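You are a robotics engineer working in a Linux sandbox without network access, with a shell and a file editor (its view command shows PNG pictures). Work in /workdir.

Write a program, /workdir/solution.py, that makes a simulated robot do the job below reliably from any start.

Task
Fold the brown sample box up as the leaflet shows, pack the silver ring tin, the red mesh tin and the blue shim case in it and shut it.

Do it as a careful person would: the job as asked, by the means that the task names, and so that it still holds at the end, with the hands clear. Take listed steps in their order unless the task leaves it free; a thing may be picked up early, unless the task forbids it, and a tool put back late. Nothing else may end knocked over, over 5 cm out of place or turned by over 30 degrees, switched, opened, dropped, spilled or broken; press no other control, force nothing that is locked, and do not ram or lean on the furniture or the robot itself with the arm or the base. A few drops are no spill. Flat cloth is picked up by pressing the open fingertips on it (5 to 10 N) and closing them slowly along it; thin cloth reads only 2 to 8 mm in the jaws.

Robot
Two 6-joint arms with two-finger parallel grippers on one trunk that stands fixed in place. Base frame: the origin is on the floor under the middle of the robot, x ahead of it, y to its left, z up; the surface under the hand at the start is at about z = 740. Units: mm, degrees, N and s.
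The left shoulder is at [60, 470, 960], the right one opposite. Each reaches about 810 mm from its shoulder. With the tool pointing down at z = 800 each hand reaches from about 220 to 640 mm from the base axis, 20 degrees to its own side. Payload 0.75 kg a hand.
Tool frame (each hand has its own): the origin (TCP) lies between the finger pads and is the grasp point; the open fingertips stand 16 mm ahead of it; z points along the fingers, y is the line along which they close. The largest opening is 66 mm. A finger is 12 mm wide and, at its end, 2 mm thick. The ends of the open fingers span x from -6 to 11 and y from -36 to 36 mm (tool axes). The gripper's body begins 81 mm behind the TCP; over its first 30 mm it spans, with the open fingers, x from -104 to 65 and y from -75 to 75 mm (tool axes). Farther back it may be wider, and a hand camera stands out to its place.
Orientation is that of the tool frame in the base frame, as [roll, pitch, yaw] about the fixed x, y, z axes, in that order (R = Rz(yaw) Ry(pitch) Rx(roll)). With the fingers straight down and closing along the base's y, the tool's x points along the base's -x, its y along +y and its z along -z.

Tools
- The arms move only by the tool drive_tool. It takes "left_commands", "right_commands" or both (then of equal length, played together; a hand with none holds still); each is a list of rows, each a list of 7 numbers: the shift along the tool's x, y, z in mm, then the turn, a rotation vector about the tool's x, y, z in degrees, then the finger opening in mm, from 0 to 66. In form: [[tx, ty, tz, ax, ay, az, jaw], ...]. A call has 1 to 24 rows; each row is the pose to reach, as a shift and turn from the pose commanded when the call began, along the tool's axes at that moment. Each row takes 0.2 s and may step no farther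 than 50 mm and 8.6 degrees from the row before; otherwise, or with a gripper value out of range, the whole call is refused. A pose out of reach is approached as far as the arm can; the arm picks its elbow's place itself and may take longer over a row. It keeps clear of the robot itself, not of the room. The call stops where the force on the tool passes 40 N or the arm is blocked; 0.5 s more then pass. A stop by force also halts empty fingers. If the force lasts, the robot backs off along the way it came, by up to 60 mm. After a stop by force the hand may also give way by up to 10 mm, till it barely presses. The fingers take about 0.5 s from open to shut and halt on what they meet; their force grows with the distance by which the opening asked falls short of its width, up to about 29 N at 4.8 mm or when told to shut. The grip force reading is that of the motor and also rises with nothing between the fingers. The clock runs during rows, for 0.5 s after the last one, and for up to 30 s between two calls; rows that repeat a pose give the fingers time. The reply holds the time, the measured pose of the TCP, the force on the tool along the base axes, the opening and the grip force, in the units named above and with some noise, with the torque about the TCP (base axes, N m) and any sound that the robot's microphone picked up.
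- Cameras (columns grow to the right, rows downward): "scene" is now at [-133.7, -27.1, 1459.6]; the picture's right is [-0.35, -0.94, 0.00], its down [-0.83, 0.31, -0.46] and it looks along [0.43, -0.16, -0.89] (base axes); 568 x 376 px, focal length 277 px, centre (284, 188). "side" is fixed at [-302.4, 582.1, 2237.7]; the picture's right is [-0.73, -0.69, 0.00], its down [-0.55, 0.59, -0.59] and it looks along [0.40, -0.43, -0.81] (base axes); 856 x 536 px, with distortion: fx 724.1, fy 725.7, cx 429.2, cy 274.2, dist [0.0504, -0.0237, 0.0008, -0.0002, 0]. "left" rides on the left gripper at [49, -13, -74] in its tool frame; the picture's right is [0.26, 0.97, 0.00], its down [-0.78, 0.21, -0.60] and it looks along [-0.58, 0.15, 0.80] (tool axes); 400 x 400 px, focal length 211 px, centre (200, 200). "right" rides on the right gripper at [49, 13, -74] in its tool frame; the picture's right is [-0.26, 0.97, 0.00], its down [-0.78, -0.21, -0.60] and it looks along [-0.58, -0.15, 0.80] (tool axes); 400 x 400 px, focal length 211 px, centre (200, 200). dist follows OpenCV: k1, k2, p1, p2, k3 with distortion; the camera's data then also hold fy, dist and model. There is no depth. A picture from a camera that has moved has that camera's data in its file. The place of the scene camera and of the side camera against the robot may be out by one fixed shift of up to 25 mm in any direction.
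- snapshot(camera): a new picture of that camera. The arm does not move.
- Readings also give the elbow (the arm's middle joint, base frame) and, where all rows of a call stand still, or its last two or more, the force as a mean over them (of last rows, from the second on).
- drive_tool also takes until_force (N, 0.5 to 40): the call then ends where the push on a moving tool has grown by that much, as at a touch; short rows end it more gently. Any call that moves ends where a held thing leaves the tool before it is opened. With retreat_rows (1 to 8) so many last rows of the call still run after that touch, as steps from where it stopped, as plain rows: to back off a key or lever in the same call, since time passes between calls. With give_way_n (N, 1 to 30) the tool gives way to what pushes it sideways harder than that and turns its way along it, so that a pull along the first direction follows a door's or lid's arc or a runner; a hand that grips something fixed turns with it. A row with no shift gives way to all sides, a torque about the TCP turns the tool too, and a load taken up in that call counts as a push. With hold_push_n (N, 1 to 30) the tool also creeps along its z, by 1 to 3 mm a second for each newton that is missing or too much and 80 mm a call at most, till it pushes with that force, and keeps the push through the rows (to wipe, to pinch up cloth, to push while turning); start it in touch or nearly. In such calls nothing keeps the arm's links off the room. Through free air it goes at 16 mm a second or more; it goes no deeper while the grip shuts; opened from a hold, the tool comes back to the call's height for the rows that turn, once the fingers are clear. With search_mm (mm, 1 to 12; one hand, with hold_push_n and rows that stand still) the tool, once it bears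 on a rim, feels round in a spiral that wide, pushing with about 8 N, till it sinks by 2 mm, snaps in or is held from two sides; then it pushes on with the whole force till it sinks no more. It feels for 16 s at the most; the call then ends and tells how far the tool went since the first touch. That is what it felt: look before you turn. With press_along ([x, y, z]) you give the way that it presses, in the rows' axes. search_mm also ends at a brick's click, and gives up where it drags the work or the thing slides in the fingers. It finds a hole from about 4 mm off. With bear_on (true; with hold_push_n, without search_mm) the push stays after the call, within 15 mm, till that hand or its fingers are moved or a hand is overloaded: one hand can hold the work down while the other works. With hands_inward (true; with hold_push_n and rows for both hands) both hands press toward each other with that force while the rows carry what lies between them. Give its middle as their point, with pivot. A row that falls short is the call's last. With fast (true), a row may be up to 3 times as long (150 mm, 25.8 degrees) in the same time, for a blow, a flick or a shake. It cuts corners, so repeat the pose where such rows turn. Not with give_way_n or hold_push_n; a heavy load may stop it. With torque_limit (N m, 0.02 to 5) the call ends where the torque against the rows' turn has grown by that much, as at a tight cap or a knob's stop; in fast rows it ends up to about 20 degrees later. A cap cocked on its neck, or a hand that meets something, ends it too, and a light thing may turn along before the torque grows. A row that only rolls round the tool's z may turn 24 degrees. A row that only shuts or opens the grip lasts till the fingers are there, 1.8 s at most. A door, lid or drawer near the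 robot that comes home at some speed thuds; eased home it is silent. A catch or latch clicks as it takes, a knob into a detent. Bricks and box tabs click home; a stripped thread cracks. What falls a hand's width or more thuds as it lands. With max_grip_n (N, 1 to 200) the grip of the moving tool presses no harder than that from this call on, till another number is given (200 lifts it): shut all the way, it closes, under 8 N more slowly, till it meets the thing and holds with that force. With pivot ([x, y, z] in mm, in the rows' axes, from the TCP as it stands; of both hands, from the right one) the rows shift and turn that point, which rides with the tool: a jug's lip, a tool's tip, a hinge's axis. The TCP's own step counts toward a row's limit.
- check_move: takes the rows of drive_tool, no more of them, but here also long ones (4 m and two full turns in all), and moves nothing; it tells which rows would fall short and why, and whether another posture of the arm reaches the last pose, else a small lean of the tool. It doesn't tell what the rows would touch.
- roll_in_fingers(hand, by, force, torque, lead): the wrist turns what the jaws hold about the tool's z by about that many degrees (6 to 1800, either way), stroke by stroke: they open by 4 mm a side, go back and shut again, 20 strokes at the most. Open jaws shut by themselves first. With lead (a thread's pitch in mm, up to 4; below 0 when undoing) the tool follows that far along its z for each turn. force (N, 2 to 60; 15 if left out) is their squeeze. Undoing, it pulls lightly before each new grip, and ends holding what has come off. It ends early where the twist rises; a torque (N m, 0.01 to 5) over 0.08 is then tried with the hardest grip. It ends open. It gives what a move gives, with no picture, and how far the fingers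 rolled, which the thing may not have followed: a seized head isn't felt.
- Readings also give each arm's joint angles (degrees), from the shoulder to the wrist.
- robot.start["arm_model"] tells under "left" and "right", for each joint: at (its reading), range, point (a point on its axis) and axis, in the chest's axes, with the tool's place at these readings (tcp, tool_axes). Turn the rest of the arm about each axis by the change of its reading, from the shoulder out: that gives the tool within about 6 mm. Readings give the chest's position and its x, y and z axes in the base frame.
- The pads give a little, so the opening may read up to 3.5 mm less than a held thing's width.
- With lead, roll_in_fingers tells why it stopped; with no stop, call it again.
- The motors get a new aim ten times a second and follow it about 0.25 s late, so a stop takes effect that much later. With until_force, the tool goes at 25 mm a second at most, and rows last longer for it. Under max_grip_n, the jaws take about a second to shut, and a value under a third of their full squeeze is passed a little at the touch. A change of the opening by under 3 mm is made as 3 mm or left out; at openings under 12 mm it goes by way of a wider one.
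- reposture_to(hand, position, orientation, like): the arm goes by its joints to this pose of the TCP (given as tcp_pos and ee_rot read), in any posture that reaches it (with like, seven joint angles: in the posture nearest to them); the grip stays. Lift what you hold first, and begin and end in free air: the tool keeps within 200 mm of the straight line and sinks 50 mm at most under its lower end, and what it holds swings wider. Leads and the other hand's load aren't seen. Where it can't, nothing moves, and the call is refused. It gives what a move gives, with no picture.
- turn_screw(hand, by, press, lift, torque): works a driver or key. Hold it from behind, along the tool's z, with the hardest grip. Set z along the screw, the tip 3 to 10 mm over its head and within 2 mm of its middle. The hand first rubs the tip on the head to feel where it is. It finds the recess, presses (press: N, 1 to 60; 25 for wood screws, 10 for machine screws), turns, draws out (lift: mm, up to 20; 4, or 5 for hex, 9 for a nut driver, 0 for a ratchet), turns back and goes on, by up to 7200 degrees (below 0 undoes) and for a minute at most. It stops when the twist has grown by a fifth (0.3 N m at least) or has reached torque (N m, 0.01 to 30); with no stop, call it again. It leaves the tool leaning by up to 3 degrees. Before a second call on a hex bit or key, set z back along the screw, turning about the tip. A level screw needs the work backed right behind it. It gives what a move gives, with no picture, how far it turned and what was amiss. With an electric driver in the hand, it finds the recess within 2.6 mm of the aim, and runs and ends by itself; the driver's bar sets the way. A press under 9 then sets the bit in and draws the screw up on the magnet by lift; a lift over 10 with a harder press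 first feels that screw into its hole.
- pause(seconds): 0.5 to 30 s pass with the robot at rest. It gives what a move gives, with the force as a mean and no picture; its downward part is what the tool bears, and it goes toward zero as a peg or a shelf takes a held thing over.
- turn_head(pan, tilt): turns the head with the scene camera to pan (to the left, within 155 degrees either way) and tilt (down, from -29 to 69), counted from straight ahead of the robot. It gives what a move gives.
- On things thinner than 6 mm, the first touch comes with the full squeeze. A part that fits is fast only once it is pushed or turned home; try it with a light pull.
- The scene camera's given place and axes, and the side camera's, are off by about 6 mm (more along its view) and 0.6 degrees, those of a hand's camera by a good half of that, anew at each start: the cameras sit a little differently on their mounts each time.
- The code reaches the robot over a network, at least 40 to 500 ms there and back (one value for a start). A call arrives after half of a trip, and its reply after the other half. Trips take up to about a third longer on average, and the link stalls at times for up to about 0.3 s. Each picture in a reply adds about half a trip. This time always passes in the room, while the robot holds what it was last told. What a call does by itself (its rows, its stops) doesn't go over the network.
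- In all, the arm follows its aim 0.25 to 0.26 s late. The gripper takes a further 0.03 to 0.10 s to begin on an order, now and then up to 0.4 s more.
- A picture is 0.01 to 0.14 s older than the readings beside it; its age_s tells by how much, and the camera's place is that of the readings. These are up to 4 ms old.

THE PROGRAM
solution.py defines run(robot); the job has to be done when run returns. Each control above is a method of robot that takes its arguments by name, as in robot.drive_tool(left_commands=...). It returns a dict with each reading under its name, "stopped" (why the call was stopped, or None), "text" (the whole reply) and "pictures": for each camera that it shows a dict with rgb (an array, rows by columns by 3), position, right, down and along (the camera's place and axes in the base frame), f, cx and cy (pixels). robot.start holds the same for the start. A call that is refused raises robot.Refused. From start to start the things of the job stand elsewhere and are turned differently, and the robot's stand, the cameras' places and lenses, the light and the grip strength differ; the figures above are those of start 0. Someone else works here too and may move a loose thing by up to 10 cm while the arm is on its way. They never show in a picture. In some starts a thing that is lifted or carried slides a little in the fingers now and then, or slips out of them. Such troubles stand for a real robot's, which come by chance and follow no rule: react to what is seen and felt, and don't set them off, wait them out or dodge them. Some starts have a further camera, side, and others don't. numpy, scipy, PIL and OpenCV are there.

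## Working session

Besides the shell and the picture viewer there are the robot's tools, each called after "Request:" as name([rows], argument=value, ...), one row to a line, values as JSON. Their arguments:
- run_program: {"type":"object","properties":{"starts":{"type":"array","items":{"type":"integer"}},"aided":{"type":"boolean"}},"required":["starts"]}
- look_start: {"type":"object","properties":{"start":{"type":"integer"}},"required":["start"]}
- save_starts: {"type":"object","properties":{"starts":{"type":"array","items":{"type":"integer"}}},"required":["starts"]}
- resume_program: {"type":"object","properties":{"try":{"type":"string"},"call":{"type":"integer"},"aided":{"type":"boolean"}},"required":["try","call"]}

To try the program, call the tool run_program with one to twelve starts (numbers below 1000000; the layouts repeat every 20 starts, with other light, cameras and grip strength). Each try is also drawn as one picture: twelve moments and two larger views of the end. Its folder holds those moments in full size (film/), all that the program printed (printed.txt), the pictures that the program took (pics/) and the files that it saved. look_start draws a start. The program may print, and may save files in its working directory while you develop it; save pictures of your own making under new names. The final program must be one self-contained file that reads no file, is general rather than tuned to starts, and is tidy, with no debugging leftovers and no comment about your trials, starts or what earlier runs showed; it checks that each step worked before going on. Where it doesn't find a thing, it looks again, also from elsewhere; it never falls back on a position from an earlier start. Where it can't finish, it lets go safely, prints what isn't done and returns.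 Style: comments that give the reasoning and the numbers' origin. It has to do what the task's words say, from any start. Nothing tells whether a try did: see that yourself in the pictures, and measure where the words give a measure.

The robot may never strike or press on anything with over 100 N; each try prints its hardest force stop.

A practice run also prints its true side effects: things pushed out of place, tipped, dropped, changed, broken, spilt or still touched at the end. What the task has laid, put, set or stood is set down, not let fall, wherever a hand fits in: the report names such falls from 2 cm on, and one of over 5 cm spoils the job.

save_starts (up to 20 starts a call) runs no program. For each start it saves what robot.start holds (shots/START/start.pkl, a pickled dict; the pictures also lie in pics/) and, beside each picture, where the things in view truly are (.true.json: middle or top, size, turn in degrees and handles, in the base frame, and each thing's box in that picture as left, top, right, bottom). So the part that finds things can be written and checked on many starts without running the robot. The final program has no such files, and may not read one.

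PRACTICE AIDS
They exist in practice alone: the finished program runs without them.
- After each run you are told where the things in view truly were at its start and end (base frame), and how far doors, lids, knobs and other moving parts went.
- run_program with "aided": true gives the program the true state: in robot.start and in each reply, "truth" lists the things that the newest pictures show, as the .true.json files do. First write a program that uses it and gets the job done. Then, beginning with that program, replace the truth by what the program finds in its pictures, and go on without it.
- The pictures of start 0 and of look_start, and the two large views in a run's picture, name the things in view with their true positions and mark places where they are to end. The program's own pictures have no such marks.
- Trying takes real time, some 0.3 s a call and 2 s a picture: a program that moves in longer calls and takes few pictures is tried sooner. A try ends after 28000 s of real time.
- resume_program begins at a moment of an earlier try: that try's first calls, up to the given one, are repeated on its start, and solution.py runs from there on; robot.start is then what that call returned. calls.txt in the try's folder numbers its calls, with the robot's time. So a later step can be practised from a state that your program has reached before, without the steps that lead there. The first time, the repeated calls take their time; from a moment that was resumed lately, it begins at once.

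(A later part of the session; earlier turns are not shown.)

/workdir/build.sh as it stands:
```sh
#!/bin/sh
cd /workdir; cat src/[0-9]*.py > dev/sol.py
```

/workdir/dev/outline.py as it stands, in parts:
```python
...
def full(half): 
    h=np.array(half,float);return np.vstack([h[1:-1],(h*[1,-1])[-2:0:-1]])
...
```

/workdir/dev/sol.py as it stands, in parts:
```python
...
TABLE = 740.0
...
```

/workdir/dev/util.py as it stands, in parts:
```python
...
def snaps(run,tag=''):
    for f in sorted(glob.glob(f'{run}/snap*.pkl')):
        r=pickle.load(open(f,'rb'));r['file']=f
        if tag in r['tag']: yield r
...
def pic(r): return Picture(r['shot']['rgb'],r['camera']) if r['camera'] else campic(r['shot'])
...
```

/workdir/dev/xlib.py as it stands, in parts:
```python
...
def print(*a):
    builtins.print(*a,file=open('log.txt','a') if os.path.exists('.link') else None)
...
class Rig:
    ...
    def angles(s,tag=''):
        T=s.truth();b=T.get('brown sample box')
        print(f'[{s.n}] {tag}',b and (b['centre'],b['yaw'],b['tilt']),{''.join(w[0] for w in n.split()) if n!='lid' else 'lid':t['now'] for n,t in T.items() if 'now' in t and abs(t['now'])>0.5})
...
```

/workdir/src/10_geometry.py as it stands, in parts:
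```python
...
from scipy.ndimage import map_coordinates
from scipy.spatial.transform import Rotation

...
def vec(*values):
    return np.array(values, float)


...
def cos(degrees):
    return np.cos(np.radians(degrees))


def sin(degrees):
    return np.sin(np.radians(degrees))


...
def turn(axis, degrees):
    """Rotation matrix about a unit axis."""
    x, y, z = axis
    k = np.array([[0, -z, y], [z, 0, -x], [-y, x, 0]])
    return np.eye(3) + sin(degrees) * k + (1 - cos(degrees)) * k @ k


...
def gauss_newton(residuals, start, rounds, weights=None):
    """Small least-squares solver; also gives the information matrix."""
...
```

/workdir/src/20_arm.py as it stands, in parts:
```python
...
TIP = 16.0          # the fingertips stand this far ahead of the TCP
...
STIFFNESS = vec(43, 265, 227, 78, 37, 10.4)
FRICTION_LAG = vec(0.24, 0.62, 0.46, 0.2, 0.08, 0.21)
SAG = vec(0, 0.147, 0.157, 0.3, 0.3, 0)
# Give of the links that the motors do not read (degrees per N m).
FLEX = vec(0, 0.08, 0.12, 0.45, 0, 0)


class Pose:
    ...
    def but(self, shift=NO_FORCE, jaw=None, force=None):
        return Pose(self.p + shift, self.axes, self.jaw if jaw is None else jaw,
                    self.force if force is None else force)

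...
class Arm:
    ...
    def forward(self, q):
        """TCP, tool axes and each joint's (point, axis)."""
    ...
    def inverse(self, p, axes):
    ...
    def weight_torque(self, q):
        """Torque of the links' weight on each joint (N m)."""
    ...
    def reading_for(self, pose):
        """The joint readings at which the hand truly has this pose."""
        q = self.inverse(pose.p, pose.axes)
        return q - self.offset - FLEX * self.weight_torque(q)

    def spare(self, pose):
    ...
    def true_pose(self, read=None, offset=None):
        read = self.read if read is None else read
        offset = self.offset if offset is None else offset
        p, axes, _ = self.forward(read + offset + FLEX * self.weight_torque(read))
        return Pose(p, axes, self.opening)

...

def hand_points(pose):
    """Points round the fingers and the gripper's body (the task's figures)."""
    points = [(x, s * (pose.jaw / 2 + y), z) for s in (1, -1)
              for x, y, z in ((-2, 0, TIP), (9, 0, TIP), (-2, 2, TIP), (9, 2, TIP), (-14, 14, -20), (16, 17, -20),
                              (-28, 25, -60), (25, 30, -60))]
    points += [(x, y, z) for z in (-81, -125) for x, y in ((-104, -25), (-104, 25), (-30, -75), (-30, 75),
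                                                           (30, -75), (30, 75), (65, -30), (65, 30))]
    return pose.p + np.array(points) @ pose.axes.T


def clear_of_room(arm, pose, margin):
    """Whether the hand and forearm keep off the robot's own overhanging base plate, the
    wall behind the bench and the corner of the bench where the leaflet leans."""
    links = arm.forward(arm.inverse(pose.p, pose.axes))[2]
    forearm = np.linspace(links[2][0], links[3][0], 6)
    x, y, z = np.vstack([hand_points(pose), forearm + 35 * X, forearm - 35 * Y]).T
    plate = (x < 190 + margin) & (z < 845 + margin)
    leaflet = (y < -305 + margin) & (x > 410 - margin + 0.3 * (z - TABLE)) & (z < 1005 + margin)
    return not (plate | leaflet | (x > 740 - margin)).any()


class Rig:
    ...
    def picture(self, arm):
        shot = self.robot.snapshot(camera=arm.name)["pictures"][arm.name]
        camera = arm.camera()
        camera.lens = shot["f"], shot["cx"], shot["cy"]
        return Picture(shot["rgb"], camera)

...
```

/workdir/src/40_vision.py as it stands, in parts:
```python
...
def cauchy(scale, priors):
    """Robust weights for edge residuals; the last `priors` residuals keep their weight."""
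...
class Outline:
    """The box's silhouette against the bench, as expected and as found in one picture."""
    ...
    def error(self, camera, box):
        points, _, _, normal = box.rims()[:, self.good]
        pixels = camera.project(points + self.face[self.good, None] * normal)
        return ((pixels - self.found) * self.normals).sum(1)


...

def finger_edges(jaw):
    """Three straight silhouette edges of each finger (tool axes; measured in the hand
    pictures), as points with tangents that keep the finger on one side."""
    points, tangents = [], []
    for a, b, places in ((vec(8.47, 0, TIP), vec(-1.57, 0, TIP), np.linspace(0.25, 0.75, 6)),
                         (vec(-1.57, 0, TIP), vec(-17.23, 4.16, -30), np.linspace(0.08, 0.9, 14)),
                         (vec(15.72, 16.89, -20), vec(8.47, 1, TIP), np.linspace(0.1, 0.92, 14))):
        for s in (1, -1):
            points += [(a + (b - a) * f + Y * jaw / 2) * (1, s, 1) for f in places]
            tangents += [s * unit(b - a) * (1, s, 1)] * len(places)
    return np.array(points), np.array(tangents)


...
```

View /workdir/pics/m1.png

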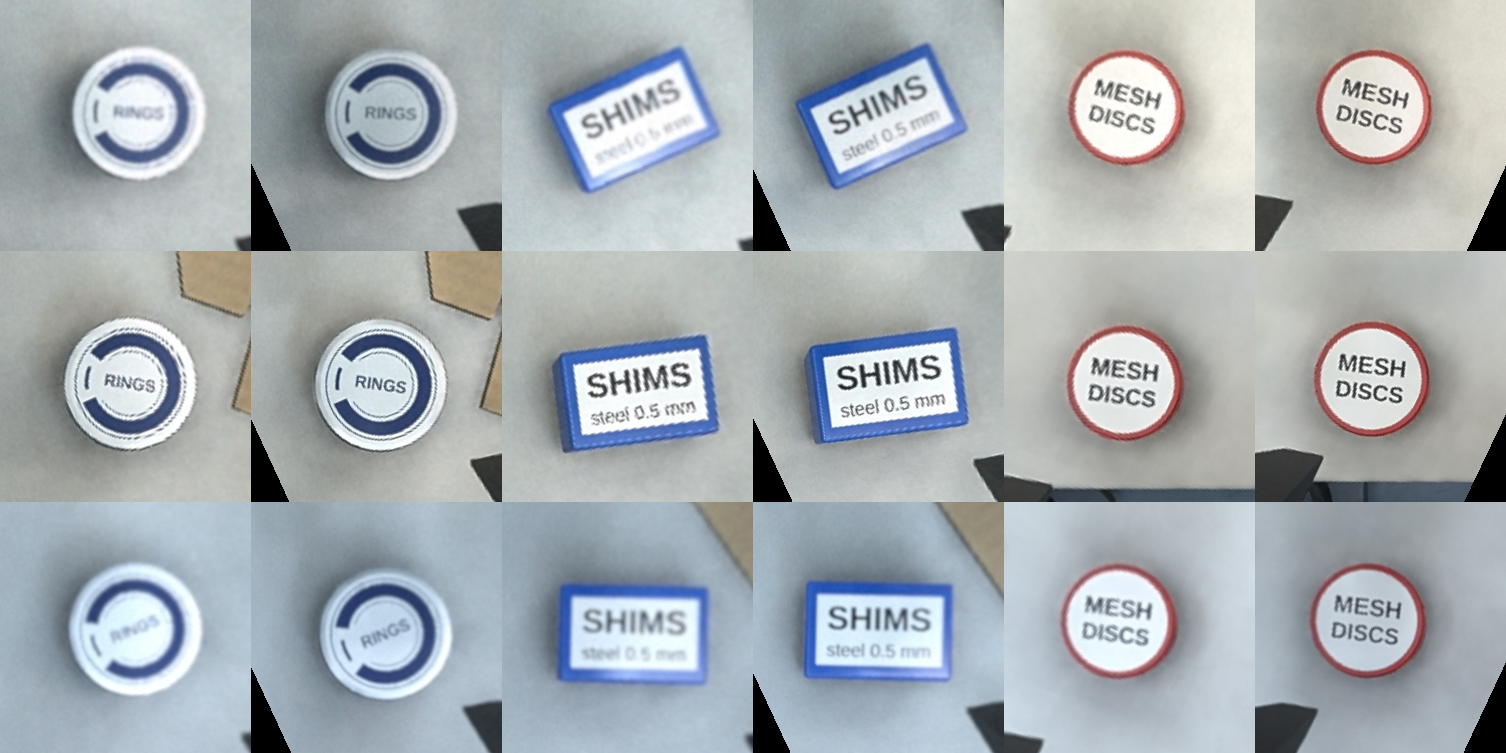

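```bash
cd /workdir; python3 - <<'E'
p='src/20_arm.py';s=open(p).read()
s=s.replace('''# Give of the links that the motors do not read (degrees per N m).
FLEX = vec(0, 0.08, 0.12, 0.45, 0, 0)
''','').replace('''        q = self.inverse(pose.p, pose.axes)
        return q - self.offset - FLEX * self.weight_torque(q)
''','''        return self.inverse(pose.p, pose.axes) - self.offset
''').replace("self.forward(read + offset + FLEX * self.weight_torque(read))","self.forward(read + offset)").replace("0.46, 0.2, 0.08, 0.21","0.46, 0.1, 0.08, 0.21")
a=s.index('def hand_points');b=s.index('def clear_of_room')
s=s[:a]+'''def finger_points(pose, fingers=(1, -1)):
    """Points along the four edges of the tapering fingers, which toe in by 5 degrees."""
    back = np.r_[0:40:2.0, 40:85:8.0]
    edges = [np.stack([x + flare * back, s * (pose.jaw / 2 + y + taper * back), TIP - back], 1)
             for s in fingers for x, flare in ((-1.6, -0.34), (8.5, 0.2)) for y, taper in ((0, 0.09), (2, 0.38))]
    return pose.p + np.vstack(edges) @ pose.axes.T


# Rail, the bracket on one side of it, the camera on the other, and the wrist (tool axes).
BODY = np.vstack([np.stack(np.meshgrid(*[np.linspace(a, b, 2 + int((b - a) / 18)) for a, b in block]), -1).reshape(-1, 3)
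                  for block in (((-35, 30), (-75, 75), (-115, -81)), ((-104, -35), (-25, 25), (-135, -81)),
                                ((35, 65), (-28, 28), (-100, -70)), ((-35, 35), (-35, 35), (-225, -115)))])


def hand_points(pose):
    return np.vstack([finger_points(pose), pose.p + BODY @ pose.axes.T])


def gap(points, others):
    return cKDTree(points).query(others)[0].min()


'''+s[b:]
s=s.replace("plate = (x < 190 + margin)","plate = (x < 178 + margin)")
open(p,'w').write(s)
p='src/10_geometry.py';s=open(p).read()
s=s.replace("from scipy.spatial.transform","from scipy.spatial import cKDTree\nfrom scipy.spatial.transform")
open(p,'w').write(s)
p='src/40_vision.py';s=open(p).read()
s=s.replace('''def finger_edges(jaw):''','''def fit_place(picture, box, reaches=(12, 7, 4, 3)):
    """The box's place, and the angles of its raised panels, from one calibrated picture.
    Also gives the share of the expected outline that agrees, and that in points."""
    raised = [name for name, angle in box.angles.items() if abs(angle) > 5]
    spread = np.r_[15, 15, 5, np.full(len(raised), 2.0)]

    def changed(c):
        return box.but(box.place + c[:3], **{name: box.angles[name] + d for name, d in zip(raised, c[3:])})
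    change = np.zeros(len(spread))
    for reach in reaches:
        outline = Outline(picture, picture.camera, changed(change), reach)
        if outline.good.sum() < 15:
            return box, 0.0, 0
        change, _ = gauss_newton(lambda c: np.r_[outline.error(picture.camera, changed(c)), c / spread],
                                 change, 2, cauchy(max(reach / 5, 1.0), len(spread)))
    agreeing = int((np.abs(outline.error(picture.camera, changed(change))) < 2).sum())
    return changed(change), agreeing / outline.expected.sum(), agreeing


def finger_edges(jaw):''')
open(p,'w').write(s)
E
cat > src/50_items.py <<'E'
# ---------------------------------------------------------------- the things to pack

THICK = 18.0        # all three are this high


class Item:
    """A thing to pack, known by the coloured band on its top. `band` holds that band's
    inner and outer radius, or for the oblong case its inner and outer half sizes."""

    def __init__(self, name, colour, width, length, band):
        self.name, self.colour, self.width, self.length, self.band = name, colour, width, length, band
        self.round = width == length
        self.place = None           # x, y and the heading across its width
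        self.floor = TABLE

    def centre(self):
        return vec(*self.place[:2], self.floor + THICK / 2)

    def points(self, place=None):
        """Points over its top and foot."""
        x, y, yaw = self.place if place is None else place
        a, b = (g.ravel() for g in np.meshgrid(np.linspace(-1, 1, 9), np.linspace(-1, 1, 9)))
        if self.round:
            shrink = np.maximum(abs(a), abs(b)) / np.maximum(np.hypot(a, b), 1e-9)
            a, b = a * shrink, b * shrink
        flat = np.stack([a * self.width / 2, b * self.length / 2, 0 * a], 1) @ turn(Z, yaw).T
        return np.vstack([flat + vec(x, y, self.floor + h) for h in (0, THICK / 2, THICK)])

    def pattern(self, pitch, yaw):
        """Kernel that gives the band's mean less that of the white top beside it."""
        steps = np.arange(-int(38 / pitch), int(38 / pitch) + 1) * pitch
        x, y = steps[:, None], steps[None, :]
        a, b = abs(x * cos(yaw) + y * sin(yaw)), abs(y * cos(yaw) - x * sin(yaw))

        def within(size):
            beyond = np.hypot(a, b) - size if self.round else np.maximum(a - size[0], b - size[1])
            return np.clip(0.5 - beyond / pitch, 0, 1)
        band = within(self.band[1]) - within(self.band[0])
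        white = within(self.band[0]) - within(np.subtract(self.band[0], 6))
        if self.round and self.band[1] < self.width / 2 - 3:
            white = white + within(self.width / 2 - 1) - within(self.band[1])
        return np.float32(band / band.sum() - white / white.sum())

    def search(self, picture, centre, half, floor=TABLE):
        """Best match of the top's pattern within a window; gives its place and a score up to 1."""
        red, green, blue = np.moveaxis(picture.rgb, 2, 0)
        # Subtracting a share of green-over-blue keeps the brown card from counting as red.
        tint = blue - red if self.colour == "blue" else red - green - 0.7 * np.abs(green - blue)
        tint = tint / (3 * picture.light + 30)
        neutral = np.median(tint[picture.light > np.percentile(picture.light, 85)])
        tint = np.clip((tint - neutral) / 0.2, 0, 1)
        score, yaws = 0.0, np.arange(-90, 90, 7.5)
        for pitch in (1.5, 0.5):
            plan, x, y = picture.plan(tint, centre, np.add(half, 40), pitch, floor + THICK)
            plan, best = np.float32(np.nan_to_num(plan)), (-1.0,)
            for yaw in [0.0] if self.round else yaws:
                kernel = self.pattern(pitch, yaw)
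                match = cv2.matchTemplate(plan, kernel, cv2.TM_CCORR)
                i, j = np.unravel_index(match.argmax(), match.shape)
                best = max(best, (match[i, j], x[i + len(kernel) // 2], y[j + len(kernel) // 2], yaw))
            score, centre, half, yaws = best[0], best[1:3], (3, 3), best[3] + np.arange(-6, 6.1, 1)
        return vec(*best[1:]), score


E
./build.sh; cat > dev/t6.py <<'E'
from util import *
items=[Item('silver ring tin','blue',54,54,(15,20)),Item('red mesh tin','red',46,46,(20,23)),Item('blue shim case','blue',40,60,((15.5,25),(19.5,29.5)))]
for run in sorted(glob.glob('runs/013*')):
    for r in list(snaps(run,'calibrate'))[1::2]+list(snaps(run,'closeups')):
        if r['cam']=='scene': continue
        P=pic(r);t=time.time();o=''
        for it in items:
            p,s=it.search(P,(420,-130),(260,390));T=r['T'][it.name];e=p-vec(*T['centre'][:2],T['yaw']+90)
            o+=f' | {s:.2f} '+(str(e.round(1)) if np.hypot(*e[:2])<70 else 'x').ljust(22)
        print(r['file'][-8:-4],r['cam'][0],o,round(time.time()-t,1))
E
python3 dev/t6.py
```

```text
0008 r  | 0.20 x                      | 0.06 x                      | 0.34 [ -7.  -23.   -4.5]    0.1
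0012 r  | 0.20 x                      | 0.05 x                      | 0.36 [ -9.5 -24.5  -5. ]    0.1
0016 r  | 0.17 x                      | 0.02 x                      | 0.58 [19.5  0.  -1.5]       0.1
0020 r  | 0.06 x                      | 0.10 [37.5 28.5 14. ]       | 0.13 x                      0.1
0024 r  | 0.05 x                      | 0.11 [ 2.5  6.  14. ]       | 0.08 x                      0.1
0029 l  | 0.09 x                      | 0.02 x                      | 0.15 x                      0.1
0033 l  | 0.05 x                      | 0.13 [-31.5  28.   14. ]    | 0.06 x                      0.1
0037 l  | 0.09 x                      | 0.18 [ 4.  1. 14.]          | 0.20 x                      0.1
0041 l  | 0.06 x                      | 0.02 x                      | 0.06 x                      0.1
0047 l  | 0.48 [ 2.5 -3.   3. ]       | 0.14 [ 6.5 -7.5 14. ]       | 0.27 [ 4. -1.  3.]          0.1
0049 l  | 0.58 [ 2. -3.  3.]          | 0.14 [ 6.5 -9.5 14. ]       | 0.31 [ 3.5 -1.5  2. ]       0.2
0051 l  | 0.29 x                      | 0.03 [ 7. 11. 14.]          | 0.69 [ 1.  -0.5  0.5]       0.2
0053 l  | 0.31 x                      | 0.02 x                      | 0.68 [ 0.5 -0.5  0.5]       0.2
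0055 r  | 0.26 [-0.5  1.   3. ]       | 0.74 [ 4.5 -1.  14. ]       | 0.36 [ 0.   2.  -0.5]       0.2
0057 r  | 0.23 [-0.5  6.5  3. ]       | 0.78 [ 5.  -0.5 14. ]       | 0.30 [ 2.   6.5 -0.5]       0.2
0008 r  | 0.19 x                      | 0.03 x                      | 0.56 [ 0.5 -9.5  0.5]       0.1
0012 r  | 0.19 x                      | 0.03 x                      | 0.50 [-4.5 -9.5 -0.5]       0.2
0016 r  | 0.42 [ 5.5 -0.5  8. ]       | 0.03 x                      | 0.30 [  0.5 -24.  -21. ]    0.1
0020 r  | 0.05 x                      | 0.01 x                      | 0.10 x                      0.2
0025 l  | 0.13 x                      | 0.03 x                      | 0.19 x                      0.1
0029 l  | 0.02 x                      | 0.03 x                      | 0.04 x                      0.1
0033 l  | 0.12 x                      | 0.28 [-5.5  3.   6. ]       | 0.23 x                      0.1
0037 l  | 0.03 x                      | 0.15 [-8.5 49.5  6. ]       | 0.07 x                      0.1
0042 l  | 0.66 [-5. -1.  8.]          | 0.34 [-5.5 -3.   6. ]       | 0.33 [  7.   -9.5 -89.5]    0.1
0044 l  | 0.69 [-5. -1.  8.]          | 0.34 [-6.  -2.5  6. ]       | 0.26 x                      0.2
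0046 l  | 0.39 x                      | 0.02 x                      | 0.77 [-6.  -2.5  0.5]       0.1
0048 l  | 0.39 x                      | 0.01 x                      | 0.76 [-5.5 -2.   0.5]       0.2
0050 r  | 0.34 [-3.   7.5  8. ]       | 0.77 [-4.5  1.   6. ]       | 0.35 [ 1.   7.  -1.5]       0.2
0052 r  | 0.33 [-1.5  8.5  8. ]       | 0.82 [-4.   0.5  6. ]       | 0.35 [ 3.5  9.  -0.5]       0.2
0008 r  | 0.27 x                      | 0.05 x                      | 0.31 [ -7.5 -36.    0. ]    0.1
0012 r  | 0.28 x                      | 0.05 x                      | 0.36 [ -8.5 -29.   -1. ]    0.1
0016 r  | 0.18 x                      | 0.03 x                      | 0.27 [ -5.5 -17.5 -46. ]    0.1
0021 r  | 0.13 x                      | 0.02 x                      | 0.24 [-1.  2. -1.]          0.1
0025 r  | 0.03 x                      | 0.04 x                      | 0.08 x                      0.1
0030 l  | 0.06 x                      | 0.04 x                      | 0.10 x                      0.1
0034 l  | 0.04 x                      | 0.05 x                      | 0.03 [ 0.5 -2.  58. ]       0.1
0038 l  | 0.08 x                      | 0.18 [0. 6. 7.]             | 0.17 x                      0.2
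0042 l  | 0.10 x                      | 0.15 [-2.  0.  7.]          | 0.15 x                      0.1
0047 l  | 0.16 x                      | 0.05 x                      | 0.38 [-3. -3.  0.]          0.2
0050 l  | 0.54 [ -3.   -1.5 -23. ]    | 0.13 [-2.  -4.5  7. ]       | 0.62 [-2.5 -1.   0. ]       0.1
0052 l  | 0.59 [ -3.  -2. -23.]       | 0.15 [-3. -7.  7.]          | 0.56 [-2.  -1.5  0. ]       0.1
0054 l  | 0.44 [ -3.   0. -23.]       | 0.03 x                      | 0.71 [-3.5  0.  -1. ]       0.1
0056 l  | 0.37 x                      | 0.04 x                      | 0.71 [-3.5  0.  -1. ]       0.2
0058 r  | 0.23 x                      | 0.64 [-1.   0.5  7. ]       | 0.37 [ 0.  3. -2.]          0.2
0060 r  | 0.20 x                      | 0.75 [-0.5  0.5  7. ]       | 0.31 [ 2.  7. -2.]          0.2
```

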